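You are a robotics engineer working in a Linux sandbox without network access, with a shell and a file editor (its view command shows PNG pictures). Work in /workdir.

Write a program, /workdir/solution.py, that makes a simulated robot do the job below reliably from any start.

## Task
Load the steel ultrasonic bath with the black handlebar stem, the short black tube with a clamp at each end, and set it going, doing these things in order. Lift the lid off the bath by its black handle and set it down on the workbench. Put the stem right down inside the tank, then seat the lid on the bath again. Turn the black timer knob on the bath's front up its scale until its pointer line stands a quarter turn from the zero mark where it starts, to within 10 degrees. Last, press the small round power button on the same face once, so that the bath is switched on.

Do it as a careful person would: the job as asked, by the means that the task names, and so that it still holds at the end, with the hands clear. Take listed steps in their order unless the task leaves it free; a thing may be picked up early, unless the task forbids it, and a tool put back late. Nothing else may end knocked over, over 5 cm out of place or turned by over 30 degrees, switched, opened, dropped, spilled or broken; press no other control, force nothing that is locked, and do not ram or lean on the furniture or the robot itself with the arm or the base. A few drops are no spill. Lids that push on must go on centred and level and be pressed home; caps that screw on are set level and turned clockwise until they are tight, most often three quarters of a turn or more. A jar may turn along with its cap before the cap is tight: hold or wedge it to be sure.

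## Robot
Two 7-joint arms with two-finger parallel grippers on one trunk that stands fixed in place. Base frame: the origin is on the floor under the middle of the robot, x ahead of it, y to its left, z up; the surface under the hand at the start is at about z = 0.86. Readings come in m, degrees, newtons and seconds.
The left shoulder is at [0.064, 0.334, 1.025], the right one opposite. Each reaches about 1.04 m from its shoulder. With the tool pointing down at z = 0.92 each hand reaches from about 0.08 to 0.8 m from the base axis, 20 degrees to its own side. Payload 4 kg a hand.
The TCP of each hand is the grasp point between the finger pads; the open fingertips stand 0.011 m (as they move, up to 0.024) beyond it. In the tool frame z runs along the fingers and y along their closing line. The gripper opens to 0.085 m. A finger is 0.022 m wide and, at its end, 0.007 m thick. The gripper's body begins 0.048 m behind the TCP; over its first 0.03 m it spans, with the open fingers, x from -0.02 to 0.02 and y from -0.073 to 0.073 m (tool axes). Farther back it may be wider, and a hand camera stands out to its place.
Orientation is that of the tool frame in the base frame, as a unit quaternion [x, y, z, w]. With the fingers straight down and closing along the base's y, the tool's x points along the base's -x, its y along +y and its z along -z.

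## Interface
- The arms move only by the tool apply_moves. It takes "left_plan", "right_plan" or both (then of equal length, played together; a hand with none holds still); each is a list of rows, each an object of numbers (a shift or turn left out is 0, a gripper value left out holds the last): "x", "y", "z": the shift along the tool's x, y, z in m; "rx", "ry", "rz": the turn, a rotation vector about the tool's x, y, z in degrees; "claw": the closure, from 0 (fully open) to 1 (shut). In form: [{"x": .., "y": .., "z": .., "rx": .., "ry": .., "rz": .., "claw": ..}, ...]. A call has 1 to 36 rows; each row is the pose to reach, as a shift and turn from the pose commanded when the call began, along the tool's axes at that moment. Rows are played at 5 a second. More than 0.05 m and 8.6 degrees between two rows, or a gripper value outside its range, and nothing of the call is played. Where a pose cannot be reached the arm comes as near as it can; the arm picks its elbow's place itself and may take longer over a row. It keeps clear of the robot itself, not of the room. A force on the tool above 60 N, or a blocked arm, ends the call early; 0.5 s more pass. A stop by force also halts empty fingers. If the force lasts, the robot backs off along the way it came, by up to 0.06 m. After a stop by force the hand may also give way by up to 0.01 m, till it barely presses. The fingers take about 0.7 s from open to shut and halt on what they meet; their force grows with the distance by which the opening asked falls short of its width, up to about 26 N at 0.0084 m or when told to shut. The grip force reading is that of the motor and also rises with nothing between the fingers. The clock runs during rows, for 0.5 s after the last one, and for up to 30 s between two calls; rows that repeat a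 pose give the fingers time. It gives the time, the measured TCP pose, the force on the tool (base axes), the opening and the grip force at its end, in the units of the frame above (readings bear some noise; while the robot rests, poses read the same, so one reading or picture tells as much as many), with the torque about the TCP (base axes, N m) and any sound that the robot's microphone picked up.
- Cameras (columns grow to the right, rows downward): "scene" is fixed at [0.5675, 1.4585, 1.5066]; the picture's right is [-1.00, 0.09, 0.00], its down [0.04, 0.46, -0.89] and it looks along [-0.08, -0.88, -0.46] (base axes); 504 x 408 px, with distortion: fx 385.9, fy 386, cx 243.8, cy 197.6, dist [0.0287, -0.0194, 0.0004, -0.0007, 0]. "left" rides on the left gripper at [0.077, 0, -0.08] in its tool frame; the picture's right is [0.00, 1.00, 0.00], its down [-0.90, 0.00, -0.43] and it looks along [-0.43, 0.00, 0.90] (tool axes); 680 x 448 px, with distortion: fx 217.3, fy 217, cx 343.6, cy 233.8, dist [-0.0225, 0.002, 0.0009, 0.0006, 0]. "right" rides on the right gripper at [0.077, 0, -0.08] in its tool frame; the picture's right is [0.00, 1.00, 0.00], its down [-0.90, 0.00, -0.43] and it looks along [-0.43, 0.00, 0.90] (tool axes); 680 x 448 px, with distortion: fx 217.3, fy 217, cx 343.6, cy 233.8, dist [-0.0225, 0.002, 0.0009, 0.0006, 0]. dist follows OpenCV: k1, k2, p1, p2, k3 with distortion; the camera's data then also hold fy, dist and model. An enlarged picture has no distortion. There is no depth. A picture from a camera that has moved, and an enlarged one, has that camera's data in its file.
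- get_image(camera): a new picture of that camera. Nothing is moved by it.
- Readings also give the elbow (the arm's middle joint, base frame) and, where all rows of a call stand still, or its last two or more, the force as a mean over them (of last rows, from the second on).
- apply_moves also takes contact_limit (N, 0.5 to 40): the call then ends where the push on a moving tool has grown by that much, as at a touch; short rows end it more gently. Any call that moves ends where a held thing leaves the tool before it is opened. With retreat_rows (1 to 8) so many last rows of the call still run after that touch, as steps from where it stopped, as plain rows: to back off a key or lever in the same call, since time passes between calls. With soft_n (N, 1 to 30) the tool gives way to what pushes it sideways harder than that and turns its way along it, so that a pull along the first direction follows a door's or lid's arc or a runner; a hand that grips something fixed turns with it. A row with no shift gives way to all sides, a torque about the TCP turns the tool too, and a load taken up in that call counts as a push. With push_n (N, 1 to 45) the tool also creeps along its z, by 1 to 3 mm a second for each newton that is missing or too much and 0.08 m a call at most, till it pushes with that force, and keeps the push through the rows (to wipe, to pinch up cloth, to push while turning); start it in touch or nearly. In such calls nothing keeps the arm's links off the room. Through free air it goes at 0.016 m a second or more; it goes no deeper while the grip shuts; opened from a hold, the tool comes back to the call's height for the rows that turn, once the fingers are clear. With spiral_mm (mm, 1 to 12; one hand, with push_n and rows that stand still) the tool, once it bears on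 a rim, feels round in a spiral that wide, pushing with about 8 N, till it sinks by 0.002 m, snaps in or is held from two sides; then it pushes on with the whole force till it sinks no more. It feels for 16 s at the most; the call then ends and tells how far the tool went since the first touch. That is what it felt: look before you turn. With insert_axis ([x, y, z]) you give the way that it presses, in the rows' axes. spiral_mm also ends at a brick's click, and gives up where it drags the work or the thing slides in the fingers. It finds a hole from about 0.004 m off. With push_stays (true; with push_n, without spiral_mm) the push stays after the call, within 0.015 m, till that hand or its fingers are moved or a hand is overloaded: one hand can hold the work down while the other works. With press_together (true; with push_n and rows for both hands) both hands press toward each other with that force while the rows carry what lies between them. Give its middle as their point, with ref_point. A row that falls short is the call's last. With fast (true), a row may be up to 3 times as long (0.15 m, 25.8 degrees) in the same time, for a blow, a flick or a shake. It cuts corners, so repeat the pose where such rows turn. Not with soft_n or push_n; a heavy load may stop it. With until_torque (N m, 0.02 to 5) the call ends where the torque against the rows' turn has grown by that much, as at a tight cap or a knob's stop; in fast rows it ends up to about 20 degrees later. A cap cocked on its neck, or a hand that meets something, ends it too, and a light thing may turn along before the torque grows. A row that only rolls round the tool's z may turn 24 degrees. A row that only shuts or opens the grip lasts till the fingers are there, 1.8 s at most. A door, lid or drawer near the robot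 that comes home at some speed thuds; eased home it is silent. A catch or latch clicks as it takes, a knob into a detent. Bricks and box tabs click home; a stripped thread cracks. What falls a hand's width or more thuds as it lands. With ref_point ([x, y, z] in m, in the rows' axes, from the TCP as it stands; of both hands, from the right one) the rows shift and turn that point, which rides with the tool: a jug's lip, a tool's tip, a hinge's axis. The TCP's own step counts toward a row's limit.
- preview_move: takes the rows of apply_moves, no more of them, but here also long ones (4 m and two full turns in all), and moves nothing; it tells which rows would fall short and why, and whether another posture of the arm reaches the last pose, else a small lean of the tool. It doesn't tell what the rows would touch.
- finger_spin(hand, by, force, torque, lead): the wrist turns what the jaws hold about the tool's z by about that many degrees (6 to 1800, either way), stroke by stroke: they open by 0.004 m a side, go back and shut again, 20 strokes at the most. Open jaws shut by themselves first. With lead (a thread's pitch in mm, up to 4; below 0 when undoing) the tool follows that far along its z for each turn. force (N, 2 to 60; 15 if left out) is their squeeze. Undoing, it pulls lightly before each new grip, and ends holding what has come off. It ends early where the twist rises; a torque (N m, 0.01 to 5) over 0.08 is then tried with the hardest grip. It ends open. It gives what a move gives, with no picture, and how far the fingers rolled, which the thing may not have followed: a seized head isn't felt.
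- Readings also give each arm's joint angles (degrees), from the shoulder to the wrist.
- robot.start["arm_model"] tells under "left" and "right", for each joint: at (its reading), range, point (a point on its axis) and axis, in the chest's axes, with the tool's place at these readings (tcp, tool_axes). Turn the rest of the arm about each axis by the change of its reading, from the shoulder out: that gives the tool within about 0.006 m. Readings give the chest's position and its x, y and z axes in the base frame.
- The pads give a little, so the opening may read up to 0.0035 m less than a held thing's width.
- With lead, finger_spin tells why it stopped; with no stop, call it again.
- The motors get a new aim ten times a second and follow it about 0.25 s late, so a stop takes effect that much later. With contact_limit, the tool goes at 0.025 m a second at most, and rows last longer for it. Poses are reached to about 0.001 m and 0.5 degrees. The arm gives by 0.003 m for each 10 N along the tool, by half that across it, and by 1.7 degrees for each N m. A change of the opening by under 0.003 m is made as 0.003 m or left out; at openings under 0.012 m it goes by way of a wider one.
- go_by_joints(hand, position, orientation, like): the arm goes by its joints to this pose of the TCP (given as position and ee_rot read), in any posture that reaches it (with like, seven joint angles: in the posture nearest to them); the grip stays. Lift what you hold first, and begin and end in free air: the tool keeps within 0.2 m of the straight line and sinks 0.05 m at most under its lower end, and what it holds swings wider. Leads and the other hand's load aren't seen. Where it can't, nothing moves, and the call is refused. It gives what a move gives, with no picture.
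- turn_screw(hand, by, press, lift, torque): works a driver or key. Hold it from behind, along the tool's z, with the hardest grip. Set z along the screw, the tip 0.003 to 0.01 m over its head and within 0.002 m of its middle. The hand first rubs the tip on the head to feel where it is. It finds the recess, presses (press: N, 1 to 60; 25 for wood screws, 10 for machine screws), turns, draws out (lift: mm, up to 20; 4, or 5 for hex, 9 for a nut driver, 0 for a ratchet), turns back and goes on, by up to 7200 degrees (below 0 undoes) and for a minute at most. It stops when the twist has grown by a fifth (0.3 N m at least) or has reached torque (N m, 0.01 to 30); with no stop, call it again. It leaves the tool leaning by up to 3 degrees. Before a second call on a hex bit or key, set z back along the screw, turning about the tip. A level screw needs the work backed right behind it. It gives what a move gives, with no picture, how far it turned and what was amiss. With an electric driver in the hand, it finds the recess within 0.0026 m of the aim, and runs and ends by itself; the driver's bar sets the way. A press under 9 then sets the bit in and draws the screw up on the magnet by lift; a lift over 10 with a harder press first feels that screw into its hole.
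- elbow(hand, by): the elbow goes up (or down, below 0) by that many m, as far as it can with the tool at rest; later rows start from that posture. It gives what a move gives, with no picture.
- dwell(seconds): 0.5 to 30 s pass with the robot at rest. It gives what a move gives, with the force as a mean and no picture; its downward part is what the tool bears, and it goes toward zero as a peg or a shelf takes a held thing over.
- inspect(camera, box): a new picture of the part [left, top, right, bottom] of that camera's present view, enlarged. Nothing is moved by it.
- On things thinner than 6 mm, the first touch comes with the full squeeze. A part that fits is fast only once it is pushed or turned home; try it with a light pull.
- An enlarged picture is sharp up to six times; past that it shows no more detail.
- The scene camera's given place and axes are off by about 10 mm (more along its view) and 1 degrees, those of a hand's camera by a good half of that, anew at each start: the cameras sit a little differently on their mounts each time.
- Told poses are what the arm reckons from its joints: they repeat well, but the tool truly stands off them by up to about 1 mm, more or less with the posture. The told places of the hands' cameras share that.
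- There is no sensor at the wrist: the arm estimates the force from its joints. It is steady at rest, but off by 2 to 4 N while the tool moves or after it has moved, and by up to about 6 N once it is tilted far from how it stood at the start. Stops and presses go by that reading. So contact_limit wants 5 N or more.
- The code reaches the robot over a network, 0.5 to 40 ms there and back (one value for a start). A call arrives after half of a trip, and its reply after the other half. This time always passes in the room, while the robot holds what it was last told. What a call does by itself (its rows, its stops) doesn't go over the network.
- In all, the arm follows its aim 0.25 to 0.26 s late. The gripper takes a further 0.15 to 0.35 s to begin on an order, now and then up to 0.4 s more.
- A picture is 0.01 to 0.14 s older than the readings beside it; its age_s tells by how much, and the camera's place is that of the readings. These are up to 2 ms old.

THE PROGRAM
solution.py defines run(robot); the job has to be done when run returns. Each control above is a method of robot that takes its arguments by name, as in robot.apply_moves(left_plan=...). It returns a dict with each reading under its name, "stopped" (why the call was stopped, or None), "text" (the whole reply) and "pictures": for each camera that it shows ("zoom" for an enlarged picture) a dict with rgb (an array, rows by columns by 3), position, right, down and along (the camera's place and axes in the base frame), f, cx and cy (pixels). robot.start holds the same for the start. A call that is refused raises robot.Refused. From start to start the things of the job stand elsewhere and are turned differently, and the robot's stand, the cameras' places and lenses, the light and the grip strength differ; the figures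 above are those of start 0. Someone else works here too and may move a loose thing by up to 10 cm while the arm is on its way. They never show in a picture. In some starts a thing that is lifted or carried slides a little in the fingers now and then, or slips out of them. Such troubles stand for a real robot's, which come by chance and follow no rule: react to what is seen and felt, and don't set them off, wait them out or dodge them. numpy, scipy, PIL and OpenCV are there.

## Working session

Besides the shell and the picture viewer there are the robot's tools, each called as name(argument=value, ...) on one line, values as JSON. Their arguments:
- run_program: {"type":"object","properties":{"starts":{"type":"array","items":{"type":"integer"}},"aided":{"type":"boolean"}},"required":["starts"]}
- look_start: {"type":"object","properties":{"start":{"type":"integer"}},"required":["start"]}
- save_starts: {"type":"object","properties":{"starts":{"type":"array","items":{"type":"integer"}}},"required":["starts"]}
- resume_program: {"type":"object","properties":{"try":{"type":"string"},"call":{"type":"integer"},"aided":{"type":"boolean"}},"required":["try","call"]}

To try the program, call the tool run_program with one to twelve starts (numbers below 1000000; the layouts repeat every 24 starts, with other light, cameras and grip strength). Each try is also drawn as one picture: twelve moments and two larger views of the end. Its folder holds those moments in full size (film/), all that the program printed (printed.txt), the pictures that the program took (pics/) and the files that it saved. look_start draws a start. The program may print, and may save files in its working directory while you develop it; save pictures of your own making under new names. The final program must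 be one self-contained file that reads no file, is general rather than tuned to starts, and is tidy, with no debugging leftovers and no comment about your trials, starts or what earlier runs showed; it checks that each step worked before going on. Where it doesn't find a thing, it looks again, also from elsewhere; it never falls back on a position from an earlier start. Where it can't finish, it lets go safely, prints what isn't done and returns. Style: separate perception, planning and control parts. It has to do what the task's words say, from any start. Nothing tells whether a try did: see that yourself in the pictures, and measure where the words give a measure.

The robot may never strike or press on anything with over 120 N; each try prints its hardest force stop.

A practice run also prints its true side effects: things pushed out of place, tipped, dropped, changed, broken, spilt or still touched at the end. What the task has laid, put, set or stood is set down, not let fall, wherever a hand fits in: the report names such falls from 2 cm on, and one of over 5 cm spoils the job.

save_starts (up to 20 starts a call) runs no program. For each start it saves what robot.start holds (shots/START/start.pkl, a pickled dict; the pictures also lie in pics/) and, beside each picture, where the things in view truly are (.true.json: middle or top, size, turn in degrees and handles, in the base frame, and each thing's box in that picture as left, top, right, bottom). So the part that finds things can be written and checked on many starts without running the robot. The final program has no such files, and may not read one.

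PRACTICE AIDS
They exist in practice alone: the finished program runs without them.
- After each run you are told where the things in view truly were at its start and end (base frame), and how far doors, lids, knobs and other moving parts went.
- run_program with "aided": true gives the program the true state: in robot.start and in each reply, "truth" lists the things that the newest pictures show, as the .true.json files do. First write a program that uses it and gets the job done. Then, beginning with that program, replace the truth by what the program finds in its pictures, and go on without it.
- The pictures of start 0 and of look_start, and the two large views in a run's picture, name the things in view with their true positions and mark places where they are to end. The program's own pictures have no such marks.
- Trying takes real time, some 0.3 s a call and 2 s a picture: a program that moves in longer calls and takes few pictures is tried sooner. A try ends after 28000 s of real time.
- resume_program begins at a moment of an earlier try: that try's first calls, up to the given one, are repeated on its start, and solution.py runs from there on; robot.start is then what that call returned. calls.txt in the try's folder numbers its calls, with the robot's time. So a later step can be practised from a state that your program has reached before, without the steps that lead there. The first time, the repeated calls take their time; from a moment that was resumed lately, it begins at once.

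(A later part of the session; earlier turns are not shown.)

```bash
cd /workdir && cat src/65_plan.py
```

```text
# =============================================================================
# Planning: ways of the hand
# =============================================================================

TRAVEL_HEIGHT = 0.33  # over the bench
HANDLE_OPENING, KNOB_OPENING = 0.024, 0.036
RELEASE_PLAY = 0.006  # by how much the fingers open to let go
STEM_LIFT = 0.07

# A way begins at travelling height. Its merit counts in degrees of joint freedom.
Way = namedtuple("Way", "waypoints merit detail")


class World:
    """What is known of the bench and of the things on it."""

    CLUTTER_DOUBT = 0.008

    def __init__(self, room, bath, views):
        self.room, self.bench = room, room.bench
        self.note_survey(bath, views)
        self.lid, self.stem = self.seat, None
        self.blocked = []  # spots where something was in the way of the lid

    @property
    def seat(self):
        return raised(self.bath, BATH_TOP)

    def note_survey(self, bath, views):
        self.bath = bath
        for view in views:
            self.room.add(view)
        self.room.leave_out(bath, (*-BATH_HALF - 0.03, -1), (*BATH_HALF + 0.03, 1))
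        self.clutter = self.room.clutter_distance()

    def note_stem(self, found):
        if self.stem is None:
            self.room.leave_out(found.pose, (-0.09, -0.034, -1), (0.09, 0.034, 0.07))
            self.clutter = self.room.clutter_distance()
        self.stem = Stem(found.pose, found.shape)

    def distance(self, points):
        """From the bench, the bath and everything else that stays where it is."""
        return np.min([points[..., 2] - self.bench, housing_distance(place(inverse(self.bath), points)),
                       self.clutter(points) - self.CLUTTER_DOUBT], axis=0)

    def clearance(self, poses, points):
        """The least distance of the points from those things, for each pose."""
        return self.distance(place(np.asarray(poses), points)).min(-1)

    def at_travel_height(self, T):
        return raised(T, max(self.bench + TRAVEL_HEIGHT - T[2, 3], 0.0))


def choose(chain, world, present, ways, most=12):
    """The most promising of the ways that the arm can follow, each with a posture, the best first."""
    options = []
    for way in sorted(ways, key=lambda way: -way.merit)[:4 * most]:
        postures = chain.postures_for(way.waypoints, present, world.distance)
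        options += [(way.merit + merit, way, posture) for posture, merit in postures[:2]]
        if len(options) >= most:
            break
    return [option[1:] for option in sorted(options, key=lambda option: -option[0])]


def settle(misses, start):
    """The values near the start for which the misses are least."""
    return least_squares(misses, start, x_scale=0.01, max_nfev=40).x


def shortfall(distances, wanted):
    return np.maximum(wanted - distances, 0)


def survey_stations(chain, bench, knob):
    """Poses that show the bench before and beside the knob from all round, with the camera turned anew each time."""
    stations = ((-0.30, -0.16, 0.36, 10, 40), (-0.33, 0.02, 0.33, 0, 90), (-0.28, 0.24, 0.33, 10, 60),
                (-0.25, 0.40, 0.33, 10, 90), (-0.10, 0.34, 0.32, 14, 130), (-0.14, 0.10, 0.33, 15, 175),
                (-0.12, -0.04, 0.33, 15, 215), (-0.13, -0.20, 0.33, 15, 270), (-0.26, -0.46, 0.33, 10, 300))
    poses = []
    for ahead, aside, height, lean, roll in stations:
        position = np.array([np.clip(knob[0] + ahead, 0.3, 0.58), knob[1] + aside, bench + height])
        poses.append(chain.within_reach(pose(position) @ tool_attitude(bearing(position - chain.shoulder), lean, roll)))
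    return poses


def ways_to_view(chain, world, lens, present, eyes, targets):
    """Tool poses that put the camera at one of the eyes, with all targets in its picture."""
    heading = bearing(targets.mean(0) - chain.shoulder)
    attitudes = np.array([tool_attitude(heading, lean, roll)
                          for lean, roll in product((0, 15, 30, 45), range(0, 360, 20))])
    ways = []
    for rank, eye in enumerate(eyes):
        tools = pose(eye - place(attitudes, [lens.in_tool])[:, 0]) @ attitudes
        off_centre = lens.off_centre(tools, targets)
        hidden = np.mean(world.clutter(np.linspace(eye, targets, 30)[:-3]).min(0) < 0)
        fit = (off_centre < 1) & (chain.stretch(tools) < -0.005)
        for T, off in zip(tools[fit], off_centre[fit]):
            waypoints = [chain.within_reach(world.at_travel_height(T)), T]
            if world.clearance(densify(waypoints), hand_points(FULL_OPENING, 0.012)).min() > 0.02:
                ways.append(Way(waypoints, -10 * off - 0.03 * gap(present, T)[1] - 3 * rank - 30 * hidden, rank))
    return ways


# ----------------------------------------------------------------------------- the lid

LID_POINTS = level_grid(-LID_HALF, LID_HALF + 0.001, LID_HALF[1] / 4, 0.0).reshape(-1, 3) * (1.04, 1, 1)


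@lru_cache(maxsize=None)
def handle_grips():
    """Tool poses in the lid's frame that pinch its handle, as deep as the plate lets the fingers go."""
    fingers = np.vstack([hand_points(opening) for opening in (HANDLE_OPENING, 0.016, 0.008)])
    grips = []
    for across, lengthwise, flip in product((0, -10, 10, -20, 20, -28, 28, -36, 36), (0, -10, 10, -20, 20), (0, 180)):
        T = shift(z=HANDLE_HEIGHT) @ turn(X, across) @ turn(Y, lengthwise) @ DOWN @ turn(Z, flip)
        grips.append(backed(T, (place(T, fingers)[:, 2].min() - LID_THICKNESS - 0.0025) / T[2, 2]))
    return np.array(grips)


def parking_places(world, count=6):
    """Poses for the lid on bare parts of the bench, well away from the stem and near the bath."""
    spots = level_grid(world.room.low, world.room.high, 0.018, world.bench).reshape(-1, 3)
    bare = world.room.bare_distance()
    spots = spots[bare(spots) > LID_HALF[1] + 0.008]
    for blocked in world.blocked:
        spots = spots[np.linalg.norm(spots - blocked, axis=1) > 0.1]
    turns = np.arange(-75, 76, 15.0)
    places = (pose(spots)[:, None] @ turn(Z, yaw_of(world.bath) + turns)).reshape(-1, 4, 4)
    points = place(places, LID_POINTS)
    margin = np.minimum(bare(points), housing_distance(place(inverse(world.bath), points)) - 0.01).min(1)
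    from_stem = np.full(len(places), 1.0) if world.stem is None else box_distance(
        place(inverse(world.stem.pose), points), (-0.1, -0.02, -1), (0.075, 0.02, 1)).min(1)
    merit = (np.minimum(margin, 0.04) + 0.3 * np.minimum(from_stem, 0.08) - 0.0001 * np.tile(np.abs(turns), len(spots))
             - 0.03 * np.linalg.norm(origin(places) - origin(world.bath), axis=1))
    usable = (margin > 0.01) & (from_stem > 0.02)
    return best_distinct(places[usable], merit[usable], count, apart=0.05)


def lid_path(world, source, target):
    """The lid lifted, over the target and close to it, as low as the things between allow; and its clearance."""
    lowest = max(source[2, 3], target[2, 3]) + (0.03 if gap(source, target)[0] > 0.03 else 0.012)
    paths = []
    for extra in (0.0, 0.025, 0.05, 0.08):
        path = [at_height(T, lowest + extra) for T in (source, target)] + [raised(target, 0.012)]
        clearance = world.clutter(place(densify(path, 0.02), LID_POINTS)).min()
        paths.append((min(clearance, 0.025) - 0.05 * extra, path))
    clearance, path = max(paths, key=lambda option: option[0])
    return path, clearance


def lid_waypoints(chain, world, source, path, target, grip):
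    """Over the handle, near it, on it; along the lid's path, on the target and back from it."""
    near = backed(source @ grip, 0.05)
    return [chain.within_reach(world.at_travel_height(near)), near,
            *(T @ grip for T in (source, *path, target)), backed(target @ grip, 0.05)]


def ways_for_lid(chain, world, source, targets):
    """Ways to carry the lid from the source to one of the targets, of which the first are the better."""
    ways = []
    grips = handle_grips()
    depth = -np.linalg.norm(origin(grips) - (0, 0, HANDLE_HEIGHT), axis=1)
    for rank, target in enumerate(targets):
        path, lid_clearance = lid_path(world, source, target)
        reachable = np.all([chain.stretch(T @ grips) < 0 for T in (source, *path)], axis=0)
        for i in sorted(np.flatnonzero(reachable), key=lambda i: -depth[i])[:8]:
            waypoints = lid_waypoints(chain, world, source, path, target, grips[i])
            clearance = world.clearance(densify(waypoints, 0.05, 15), hand_points(HANDLE_OPENING, 0.012)).min()
            if clearance > 0.002:
                ways.append(Way(waypoints, 1500 * depth[i] + 1000 * lid_clearance - 3 * rank, (path, target, grips[i])))
    return ways


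# ----------------------------------------------------------------------------- the stem

def stem_grips(x):
    """Tool poses in the stem's frame that grip it at x, near one end, and point towards the other end."""
    return [backed(shift(x) @ turn(Y, np.sign(x) * pitch) @ DOWN @ turn(Z, flip), 0.008)
            for pitch, flip in product((-5, 5, 15, 25, 35, 45), (0, 180))]


def way_onto_stem(chain, world, grip):
    """The best way over the stem, near it and on it; its detail is the opening of the fingers."""
    on, ways = world.stem.pose @ grip, []
    for near, play in product((backed(on, 0.07), raised(on, 0.07)), (0.025, 0.013)):
        waypoints = [chain.within_reach(world.at_travel_height(near)), near, on]
        opening = world.stem.shape.width_at(grip) + play
        points = place(densify(waypoints, 0.015), hand_points(opening, 0.008))
        clearance = min(world.clutter(points).min() - world.CLUTTER_DOUBT, 0.015,
                        housing_distance(place(inverse(world.bath), points)).min(),
                        lid_distance(place(inverse(world.lid), points)).min())
        if clearance > -0.005:
            near_robot = shortfall(points[..., 0].min(), 0.12)
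            ways.append(Way(waypoints, 1500 * clearance - 200 * near_robot + 200 * play, opening))
    return max(ways, key=lambda way: way.merit, default=None)


class TankPlanner:
    """Plans how the held stem goes down into the tank. Its poses are those of the stem in the bath's frame."""

    SURE_TOUCH = 0.005  # the stem is to meet the floor this much before the hand is at its lowest

    def __init__(self, chain, world, grip):
        self.chain, self.world, self.grip = chain, world, grip
        self.points = world.stem.shape.points
        hand = hand_points(world.stem.shape.width_at(grip) + RELEASE_PLAY, 0.008)
        self.hand = place(grip, hand[hand[:, 2] > -0.18])

    def misses(self, T, hand_margin, stem_margin):
        """How far the hand and the stem are from keeping clear of the tank's walls, and the arm within reach."""
        off_floor = np.maximum(place(T, self.points), (-1, -1, TANK_FLOOR + 0.03))
        return np.r_[shortfall(housing_distance(place(T, self.hand)), hand_margin),
                     shortfall(housing_distance(off_floor), stem_margin),
                     4 * shortfall(-self.chain.stretch(self.world.bath @ T @ self.grip), 0.004)]

    def lowest(self, direction):
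        """One end on the tank's floor, and the held end as deep as the hand can go."""
        def stem_at(values):
            x, y, yaw, slant, roll = values
            T = shift(x, y) @ spin(10 * roll * X) @ turn(Z, direction) @ spin(10 * yaw * Z) @ spin(10 * slant * Y)
            return raised(T, TANK_FLOOR - self.SURE_TOUCH - place(T, self.points)[:, 2].min())

        def misses(values):
            T = stem_at(values)
            return np.r_[self.misses(T, 0.0045, 0.008), 0.08 * (T[2, 3] - TANK_FLOOR), 0.03 * values]

        return stem_at(settle(misses, np.array([0, 0, 0, -0.07 * np.sign(self.grip[0, 3]), 0.02])))

    def next_above(self, T, margin):
        def stem_at(values):
            return pose(origin(T) + (*values[:2], 0.015)) @ spin(10 * values[2:]) @ pose(rotation=T[:3, :3])

        def misses(values):
            return np.r_[self.misses(stem_at(values), margin, margin + 0.003), 0.3 * values]

        return stem_at(settle(misses, np.zeros(5)))

    def descent(self, direction):
        """From over the rim down to the floor, with the stem along the tank this way round; None if it cannot be."""
        stems = [self.lowest(direction)]
        if np.any(np.abs(place(stems[0], self.points)[:, :2]) > TANK_HALF):
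            return None
        while place(stems[-1], self.points)[:, 2].min() < BATH_TOP + 0.02:
            stems.append(self.next_above(stems[-1], min(0.0045 + 0.002 * len(stems), 0.016)))
        if any(self.misses(T, 0.002, 0.002)[:-1].any() for T in densify(stems, 0.004, 2.0)):
            return None
        return np.array(stems[::-1])


def way_across(chain, world, grip, lifted, entry):
    """The tool's way with the stem from where it was lifted to over the tank, as low as the things between allow.

    Its detail is its clearance.
    """
    shape = world.stem.shape
    load = np.vstack([hand_points(shape.width_at(grip), 0.015), place(inverse(grip), shape.points)])
    enough, ways = min(0.035, world.clearance(lifted, load) - 0.003), []
    for rise, extra, share in product((0.0, 0.08, 0.16, 0.24), (0.02, 0.06), (0.7, 0.5, 0.3)):
        corners = (raised(lifted, rise), at_height(between(lifted, entry, share), entry[2, 3] + extra), raised(entry, 0.02))
        waypoints = [chain.within_reach(T) for T in corners]
        clearance = world.clearance(densify([lifted, *waypoints], 0.025, 10), load).min()
        ways.append(Way([*waypoints, entry], 1000 * min(clearance, 0.035) - 30 * rise, clearance))
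        if clearance > enough:
            break
    return max(ways, key=lambda way: way.merit)


def ways_with_grip(chain, world, present, grip):
    """Ways to take the stem with this grip and to carry it down into the tank, one for each way round."""
    onto, lifted = way_onto_stem(chain, world, grip), raised(world.stem.pose @ grip, STEM_LIFT)
    if onto is None or not chain.postures_for(onto.waypoints[1:], present, world.distance):
        return []
    ways = []
    for descent in map(TankPlanner(chain, world, grip).descent, (0, 180)):
        if descent is None:
            continue
        tools = world.bath @ descent @ grip
        across = way_across(chain, world, grip, lifted, tools[0])
        merit = onto.merit + across.merit - 1000 * descent[-1, 2, 3] - 0.04 * gap(lifted, tools[0])[1]
        if across.detail > 0.0:
            ways.append(Way([*onto.waypoints, lifted, *across.waypoints, *tools[1:]], merit,
                            (grip, onto.detail, across.waypoints, descent)))
    return ways


def ways_for_stem(chain, world, present):
    """Ways to load the stem, held by its steerer end or, if the arm has few of those, by the other."""
    ways = []
    for x in (-0.038, 0.048):
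        ways += [way for grip in stem_grips(x) for way in ways_with_grip(chain, world, present, grip)]
        if len(choose(chain, world, present, ways, 3)) >= 3:
            break
    return ways


# ----------------------------------------------------------------------------- the knob and the button

def tip_pose(slope, roll, opening):
    """The tool in a frame on the bath's front, sloping down to it, its foremost fingertip edge at the origin."""
    T = turn(X, -90 - slope) @ turn(Z, 90 + roll)
    tips = place(T, rectangle((PAD_HALF_WIDTH, opening / 2 + 0.007), fingertip(opening)))
    return pose(-tips[tips[:, 1] > tips[:, 1].max() - 0.002].mean(0)) @ T


def front_clearance(world, tools, opening):
    """Clearance of the hand at the bath's front, but for the fingertips that are meant to be close to it."""
    points = hand_points(opening, 0.008)
    return world.clearance(tools, points[points[:, 2] < -0.012])


def way_to_front(chain, world, T, opening, up):
    """Down along the bath's front to a pose a little off T, as far out as the things there allow, and its clearance."""
    outward, best = -world.bath[:3, 1], (None, -1.0)
    for out in (0.05, 0.03, 0.015, 0.008):
        near = pose(min(out, 0.02) * outward + up) @ T
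        over = pose(out * outward + up + 0.06 * Z) @ T
        waypoints = [chain.within_reach(world.at_travel_height(over)), over, near]
        clearance = min(front_clearance(world, densify(waypoints, 0.015), opening).min(), 0.02)
        if clearance > best[1]:
            best = waypoints, clearance
    return best


def on_knob(bath, grip, angles):
    """Tool poses on the knob, swung about its axis by these angles, clockwise as seen from the front."""
    return bath @ pose(KNOB) @ turn(Y, angles) @ grip


def free_swings(world, grip, stroke):
    """The best swings on the knob, of at most this stroke, near upright and anywhere: merit, middle and span."""
    angles = np.arange(-50.0, 50.1, 2.5)
    clearance = front_clearance(world, on_knob(world.bath, grip, angles), KNOB_OPENING)
    swings = []
    for a, b in combinations(range(len(angles)), 2):
        least, middle, span = clearance[a:b + 1].min(), (angles[a] + angles[b]) / 2, angles[b] - angles[a]
        if least > -0.002 and min(10, stroke) <= span < stroke + 2.5:
            swings.append((3000 * min(least, 0.01) + 0.5 * min(span, stroke) - 0.15 * abs(middle), middle, span))
    upright = [swing for swing in swings if abs(swing[1]) + swing[2] / 2 <= 30]
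    return {max(choice) for choice in (upright, swings) if choice}


def ways_to_knob(chain, world, stroke):
    """Ways down to the knob that end with a swing to and fro, over at most this many degrees."""
    ways = []
    for slope, roll in ((40, 180), (46, 180), (51, 180), (45, 0), (53, 0), (60, 0)):
        grip = shift(y=-0.004) @ tip_pose(slope, roll, 2 * KNOB_RADIUS)
        for merit, middle, span in free_swings(world, grip, stroke):
            swing = on_knob(world.bath, grip, middle + span * np.array([0, -0.5, 0, 0.5]))
            radial = (world.bath @ turn(Y, middle))[:3, 2]
            waypoints, clearance = way_to_front(chain, world, swing[0], KNOB_OPENING, 0.025 * radial)
            if clearance > -0.002:
                merit += 1000 * min(clearance, 0.01) + 0.02 * roll
                ways.append(Way([*waypoints, *swing], merit, (grip, middle, span)))
    return ways


def ways_to_button(chain, world):
    """Ways that end with the shut fingertips on the button."""
    touches, ways = [], []
    for slope, swing, roll in product((40, 50, 60), range(-60, 61, 10), (180, 0, 135, 225)):
        T = pose(BUTTON - BUTTON_HEIGHT * Y) @ turn(Y, swing) @ tip_pose(slope, roll, 0.0)
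        clearance = min(front_clearance(world, world.bath @ T, 0.0), 0.015,
                        knob_distance(place(T, hand_points(0.0, 0.008))).min())
        touches.append((2000 * clearance - 0.15 * abs(swing) - 0.1 * slope - 3 * (roll % 180 > 0), world.bath @ T))
    for merit, T in sorted(touches, key=lambda touch: -touch[0])[:16]:
        waypoints, clearance = way_to_front(chain, world, T, 0.0, np.zeros(3))
        if min(clearance, front_clearance(world, T, 0.0)) > -0.002:
            ways.append(Way([*waypoints, T], merit + 1000 * min(clearance, 0.015), None))
    return ways
```

```bash
cd /workdir && cat src/78_scout.py dev/tail_log.py; cat /tmp/mc1.txt
```

```text
# =============================================================================
# Looking about
# =============================================================================

def first_sight_of_bath(arms):
    def best_in(views):
        return best_of(search_bath([view], BENCH_HEIGHT, (0.35, -0.9), (1.0, 0.9)) for view in views)

    found = best_in(arm.look() for arm in arms)
    for aside, arm in product((0.3, 0.55, 0.15), arms):
        side = np.sign(arm.chain.shoulder[1])
        lookout = shift(0.35, side * aside, BENCH_HEIGHT + 0.36) @ tool_attitude(0, 40, side * 150)
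        if found.score <= 0.84 and arm.travel_high(lookout):
            found = best_in([arm.look()])
    if found.score <= 0.84:
        raise Trouble("the bath is nowhere to be seen")
    return found.pose


def locate_bath(views, bench, roughly):
    knob = place(roughly, [KNOB])[0]
    found = search_bath(views, bench, knob[:2] - 0.18, knob[:2] + 0.18)
    found = fit_edges(views, found.pose, lambda eye: bath_edges(eye, False), (0.008, 0.004, 0.002))
    if found.score < 0.45:
        raise Trouble("the bath is not where it seemed to be")
    return found.pose


def survey(arms, aside):
    """Choose the working arm, tune its camera and map the bench, from stations shifted aside by this much."""
    bath = first_sight_of_bath(arms)
    arm, idle = sorted(arms, key=lambda arm: np.linalg.norm(arm.chain.shoulder - origin(bath)))
    side = np.sign(idle.chain.shoulder[1])
    idle.travel_high(shift(0.3, side * 0.52, BENCH_HEIGHT + 0.36) @ tool_attitude(0, 0, -side * 60))
    stations = survey_stations(arm.chain, BENCH_HEIGHT, place(bath, [KNOB])[0] + aside * Y)
    views = [arm.look() for station in stations if arm.travel_high(station)]
    bench = calibrate(arm.mount, views)
    bath = locate_bath(views, bench, bath)
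    room = Room(bench, (0.12, bath[1, 3] - 0.45), (1.0, bath[1, 3] + 0.7))
    world = World(room, bath, views)
    stem = search_stem(views, Surface(bath, 0.0), room.low, room.high)
    if stem.score > 0.55:
        world.note_stem(stem)
    return Scout(Hand(arm, world), Lens(views[-1], arm.tool))


class Scout:
    """Takes the hand's camera to where it sees what the job has to know."""

    def __init__(self, hand, lens):
        self.hand, self.arm, self.world, self.lens = hand, hand.arm, hand.world, lens
        self.shifts = cycle(((0.05, 0.06, 0), (-0.05, -0.04, 0), (-0.04, 0.08, 0), (0.06, -0.03, 0)))

    def views(self, eyes, targets, count):
        """Pictures of the targets, each from another of the eyes, of which the first are the better."""
        eyes = list(eyes)
        for _ in range(count):
            ways = ways_to_view(self.arm.chain, self.world, self.lens, self.arm.tool, eyes, targets)
            way = next((way for way in ways if displacement(way.waypoints[-1], self.arm.tool, 0.1 * np.eye(3)) < 0.004), None)
            if way is None or self.arm.opening < FULL_OPENING - 0.003:
                self.hand.withdraw()
                self.arm.set_opening(FULL_OPENING)
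                try:
                    way = self.hand.begin(ways, "look")
                except Trouble:
                    return
                self.arm.go(*way.waypoints[1:])
            del eyes[way.detail]
            yield self.arm.look()

    def views_over(self, spot, count):
        """Pictures of a spot from straight above, or as nearly so as the arm can."""
        homeward = unit((self.arm.chain.shoulder - spot) * (1, 1, 0))
        eyes = [(*(spot + aside * homeward)[:2], self.world.bench + height)
                for aside, height in ((0.02, 0.36), (0.07, 0.38), (-0.06, 0.4), (0.14, 0.38), (0.22, 0.42))]
        return self.views(np.array(eyes), circle(spot, X, Y, 0.08, 8), count)

    def search_about(self, last_seen):
        """Pictures, each with the corners of the part to search: where a thing was last, then all over the bench."""
        likely = [spot for spot in (self.hand.lost_at, last_seen) if spot is not None]
        self.hand.lost_at = None
        elsewhere = [np.array([x, self.world.bath[1, 3] + aside, self.world.bench])
                     for aside, x in product((0.25, 0.0, 0.48, -0.24), (0.36, 0.58, 0.8))]
        if likely:
            elsewhere.sort(key=lambda spot: np.linalg.norm(spot - likely[0]))
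        for spot, count in [(spot, 2) for spot in likely] + [(spot, 1) for spot in elsewhere]:
            spot = np.array([*spot[:2], min(spot[2], self.world.bench + BATH_TOP)])
            for view in self.views_over(spot, count):
                yield view, spot[:2] - 0.25, spot[:2] + 0.25

    def survey_again(self):
        """Find the bath anew and improve the map, each time from other stations."""
        world = self.world
        self.hand.withdraw()
        self.arm.set_opening(FULL_OPENING)
        stations = survey_stations(self.arm.chain, world.bench, place(world.bath, [KNOB])[0] + next(self.shifts))
        views = [self.arm.look() for station in stations if self.arm.travel_high(station)]
        world.note_survey(locate_bath(views, world.bench, world.bath), views)

    def check_open_bath(self, view):
        """Make sure of the bath's place by its tank's rim, and refine it."""
        bath = self.world.bath
        found = fit_edges([view], bath, lambda eye: bath_edges(eye, True), (0.008, 0.004, 0.002))
        if found.score < 0.35 or displacement(found.pose, bath, rectangle(TANK_HALF, 0.0)) > 0.0045:
            raise MapTrouble("the tank is not where it was")
        if found.score > 0.6:
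            self.world.bath = found.pose

    def find_lid(self):
        world = self.world
        for view, low, high in self.search_about(origin(world.lid)):
            found = best_of(search_lid(view, Surface(world.bath, height), low, high) for height in (0.0, BATH_TOP))
            if found.score > 0.55:
                world.lid = found.pose
                return world.lid
        raise Trouble("the lid is nowhere to be seen")

    def find_stem(self):
        world = self.world
        for view, low, high in self.search_about(None if world.stem is None else origin(world.stem.pose)):
            found = best_of(search_stem([view], Surface(world.bath, height), low, high)
                            for height in (0.0, TANK_FLOOR, BATH_TOP))
            if found.score > 0.62:
                world.note_stem(found)
                if lies_in_tank(found, world.bath):
                    self.check_open_bath(view)
                return world.stem
        raise Trouble("the stem is nowhere to be seen")

    def watch(self, name, expected, fit):
        """The pose of a thing close before the fingers, once two pictures agree that it lies still."""
        for look in range(5):
            found = fit(self.arm.look(), expected)
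            if found.score < 0.55:
                break
            if look and gap(found.pose, expected)[0] < 0.001:
                return found.pose
            expected = found.pose
            self.arm.wait(0.8)
        raise Trouble(f"the {name} is no longer where it was")

    def watch_lid(self):
        self.world.lid = self.watch("lid", self.world.lid, lambda view, T: fit_edges(
            [view], T, handle_edges, (0.008, 0.004, 0.002), (0, 1), 0.0015))

    def watch_stem(self):
        expected, shape = self.world.stem
        self.world.stem = Stem(self.watch("stem", expected, lambda view, T: fit_stem(
            [view], T, shape, tolerance=0.0015)), shape)

    def check_held_stem(self, grip):
        found = fit_held_stem(self.arm.look(), self.arm.tool, grip, self.world.stem.shape)
        if found.score < 0.55 or gap(found.pose @ grip, self.arm.tool)[1] > 15:
            raise Trouble("the stem has slid in the fingers")

    def read_panel(self):
        """The angle of the knob's pointer, and whether the display is lit."""
        bath = self.world.bath
        eyes = place(bath, [(x, FRONT - out, height) for out, height in ((0.15, 0.15), (0.17, 0.22), (0.2, 0.31))
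                            for x in (0.03, 0.1, -0.05)])
        panel = place(bath, on_front(DISPLAY[0] - 0.008, BUTTON[0] + 0.012, 0.005, 0.06))
        for view in self.views(eyes, np.vstack([panel, place(bath, [KNOB])]), 3):
            close = self.arm.look_closer(view, panel)
            found = fit_edges([close], bath, lambda eye: bath_edges(eye, False), (0.006, 0.002, 0.001))
            angle = pointer_angle(close, found.pose)
            if found.score > 0.6 and displacement(found.pose, bath, [KNOB, BUTTON]) < 0.006 and angle is not None:
                return angle, display_is_lit(close, found.pose)
        raise MapTrouble("the bath's panel cannot be read")




# ---- development only
import pickle as _pk, time as _time, sys as _sys
_LOG, _STEP, _JOB, _LINES = [], ["survey"], [], []
_print = print
def _note(*a):
    _LINES.append(' '.join(str(x) for x in a))
def print(*a):
    _note('PRINT', *a); _print(_STEP[0], *(str(x)[:110] for x in a))
def tilt_of(T): return np.degrees(np.arccos(np.clip(T[..., 2, 2], -1.0, 1.0)))
def _sh(T): return f"{np.round(origin(T)*1000,1)} y{yaw_of(T):.1f} t{tilt_of(T):.1f}"
_view_of = Arm.view_of
def _logged(self, picture):
    p = dict(picture); p['rgb'] = cv2.imencode('.png', np.ascontiguousarray(p['rgb']), [cv2.IMWRITE_PNG_COMPRESSION, 1])[1]
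    _LOG.append(dict(picture=p, tool=self.tool, opening=min(self.opening, FULL_OPENING), side=self.side,
                     error=self.mount.error.copy(), time=self.reading["time_s"], joints=self.joints, step=_STEP[0]))
    _note(f"  picture {len(_LOG)-1} t={self.reading['time_s']} by {_sys._getframe(2).f_code.co_name}")
    return _view_of(self, picture)
Arm.view_of = _logged
def _wrap(name):
    f = getattr(Job, name)
    def g(self, *a, **k):
        _STEP[0] = name; _JOB[:] = [self]; _note('STEP', name, self.arm.reading['time_s'], 'calls', _CALLS[0])
        r = f(self, *a, **k); _note('  ->', r); return r
    g.__name__ = name
    setattr(Job, name, g)
for _n in ("lid_is_off", "take_off_lid", "stem_is_in", "load_stem", "lid_is_seated", "seat_lid", "timer_is_set", "turn_knob", "bath_is_on", "press_button"):
    _wrap(_n)
_DEPTH = [0]
def _spy(name, start=None):
    f = globals()[name]
    def g(*a, **k):
        _DEPTH[0] += 1
        try: r = f(*a, **k)
        finally: _DEPTH[0] -= 1
        if _DEPTH[0] == 0:
            if isinstance(r, Found):
                extra = '' if start is None else 'moved ' + _sh(inverse(a[start]) @ r.pose)
                if name == 'fit_held_stem': extra = 'moved ' + _sh(a[2] @ inverse(a[1]) @ r.pose)
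                _note(f"    {name} {r.score:.2f} {_sh(r.pose)} {'' if r.shape is None else r.shape.widths[0]} {extra}")
            else: _note(f"    {name} {r}")
        return r
    globals()[name] = g
for _n, _s in (("fit_edges", 1), ("fit_stem", 1), ("fit_held_stem", None), ("search_stem", None), ("search_lid", None), ("search_bath", None), ("pointer_angle", None), ("display_is_lit", None), ("calibrate", None)):
    _spy(_n, _s)
_begin = Hand.begin
def _b(self, ways, purpose):
    w = _begin(self, ways, purpose); _note(f"    way to {purpose}: {len(ways)} ways, merit {w.merit:.1f}, end {_sh(w.waypoints[-1])}", np.round(np.degrees(self.arm.joints)), w.detail[1:3] if purpose == 'the knob' else ('grip ' + _sh(w.detail[0]) + f' {w.detail[1]:.3f} low ' + _sh(w.detail[3][-1])) if purpose == 'carry the stem' else ''); return w
Hand.begin = _b
_pinch = Arm.pinch
def _p(self, *a):
    try: _pinch(self, *a)
    finally: _note('    pinch', self.opening, self.force)
Arm.pinch = _p
_feel = Hand.feel_along
def _f(self, w, *a, **k):
    try: return _feel(self, w, *a, **k)
    finally: _note('    felt: left', np.round(1000 * (origin(w[-1]) - origin(self.arm.tool)), 1), self.arm.force)
Hand.feel_along = _f
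_lower = Hand.lower
def _l(self, w, *a, **k):
    _lower(self, w, *a, **k); _note('    lowered: above the planned end by', np.round(1000 * (self.arm.tool[2, 3] - w[-1][2, 3]), 1), self.arm.force, self.arm._value('moment'))
Hand.lower = _l
_CALLS = [0]
class _Spy:
    def __init__(self, robot): self._r = robot
    def __getattr__(self, n):
        f = getattr(self._r, n)
        if n in ('start', 'Refused') or not callable(f): return f
        def g(**k):
            try: r = f(**k); _CALLS[0] += 1
            except self._r.Refused as e: _note(f'    refused {n}', str(e)[:150]); raise
            if r.get('stopped'): _note(f'    stop (call {_CALLS[0]})', r['stopped'][:150])
            if r.get('heard'): _note(f'    heard (call {_CALLS[0]})', r['heard'])
            if n == 'preview_move' and 'every row is in reach' not in r['text']: _note('    preview', r['text'][:200].replace('\n', ' '))
            return r
        return g
_run = run
def run(robot):
    np.set_printoptions(precision=4, suppress=True, linewidth=200)
    t0 = _time.time()
    try:
        _run(_Spy(robot))
    finally:
        w = _JOB[0].world if _JOB else None
        _note('real', round(_time.time() - t0), 'cpu', round(_time.process_time()))
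        start = {k: v for k, v in robot.start.items() if k != "pictures"}
        open('notes.txt', 'w').write('\n'.join(_LINES) + '\n')
        _pk.dump(dict(log=_LOG, start=start, bath=w and w.bath, bench=w and w.bench, lid=w and w.lid, stem=w and w.stem and (w.stem.pose, STEM_SHAPES.index(w.stem.shape))), open("log.pkl", "wb"))
020_start8 [429.  -9.] -68 0 clutter 100 | stem 16 4 merit -57 low 117 18s
027_start13 [ 454. -182.] 18 0 clutter 59 | stem 8 12 merit -75 low 120 13s
019_start3 [ 349. -104.] 104 0 clutter 27 | stem 9 9 merit -77 low 117 19s
019_start24 [299. -35.] -79 0 clutter 100 | stem 18 4 merit -56 low 117 18s
020_start8 [421.  -0.] 6 0 clutter 86 | stem 16 12 merit -49 low 110 19s
020_start8 [ 289. -168.] 41 1 clutter 100 | stem 18 10 merit -55 low 116 29s
027_start21 [323. -82.] -158 1 clutter 100 | stem 19 12 merit -59 low 116 34s
027_start42 [ 403. -181.] -86 0 clutter 16 | stem 18 12 merit -81 low 116 23s
020_start4 [ 287. -214.] 128 0 clutter 60 | stem 6 12 merit -52 low 111 12s
027_start23 [ 440. -124.] -81 0 clutter 73 | stem 16 10 merit -57 low 117 20s
027_start42 [ 420. -175.] -92 0 clutter 22 | stem 18 12 merit -83 low 120 22s
019_start24 [331. -29.] -157 0 clutter 100 | stem 14 4 merit -57 low 117 14s
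027_start21 [352. -33.] 69 1 clutter 100 | stem 11 12 merit -53 low 114 17s
027_start22 [ 384. -177.] -86 1 clutter 24 | stem 10 11 merit -96 low 122 21s
027_start14 [ 285. -413.] 93 0 clutter 50 | stem 19 12 merit -73 low 117 14s
020_start7 [ 394. -138.] 0 0 clutter 59 | stem 13 13 merit -51 low 112 13s
027_start14 [ 329. -329.] -74 1 clutter 30 | stem 17 12 merit -69 low 114 15s
019_start25 [509. -12.] -112 0 clutter 100 | stem 18 12 merit -57 low 117 17s
027_start42 [ 387. -168.] 171 0 clutter 77 | stem 18 4 merit -61 low 120 16s
020_start5 [ 303. -158.] 176 0 clutter 47 | stem 8 12 merit -84 low 121 10s
027_start17 [443. -82.] 180 0 clutter 76 | stem 29 12 merit -52 low 111 30s
027_start21 [ 435. -135.] 110 0 clutter 20 | stem 12 12 merit -73 low 115 21s
027_start20 [ 324. -153.] -19 0 clutter 32 | stem 17 12 merit -88 low 116 17s
```

```bash
cd /workdir && cat src/*.py dev/tail_log.py > solution.py && python -c "import ast;ast.parse(open('solution.py').read())" && cat src/*.py > /tmp/final.py && python -m pyflakes /tmp/final.py; awk 'length>120' /tmp/final.py
```

```text
                                  edges.points + 0.003 * edges.outward, full=1.5) for view, edges in zip(views, outlines))
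        self.doubts[undecided] = np.where(seen & (verdicts < -0.9), -1, self.doubts[undecided] + (seen & (verdicts > 0)))
        self.doubts[box_distance(place(inverse(T), self.cells.reshape(-1, 3)), low, high).reshape(self.doubts.shape) < 0] = -1
        corners = (raised(lifted, rise), at_height(between(lifted, entry, share), entry[2, 3] + extra), raised(entry, 0.02))
            way = next((way for way in ways if displacement(way.waypoints[-1], self.arm.tool, 0.1 * np.eye(3)) < 0.004), None)
python3.13: No module named pyflakes
```

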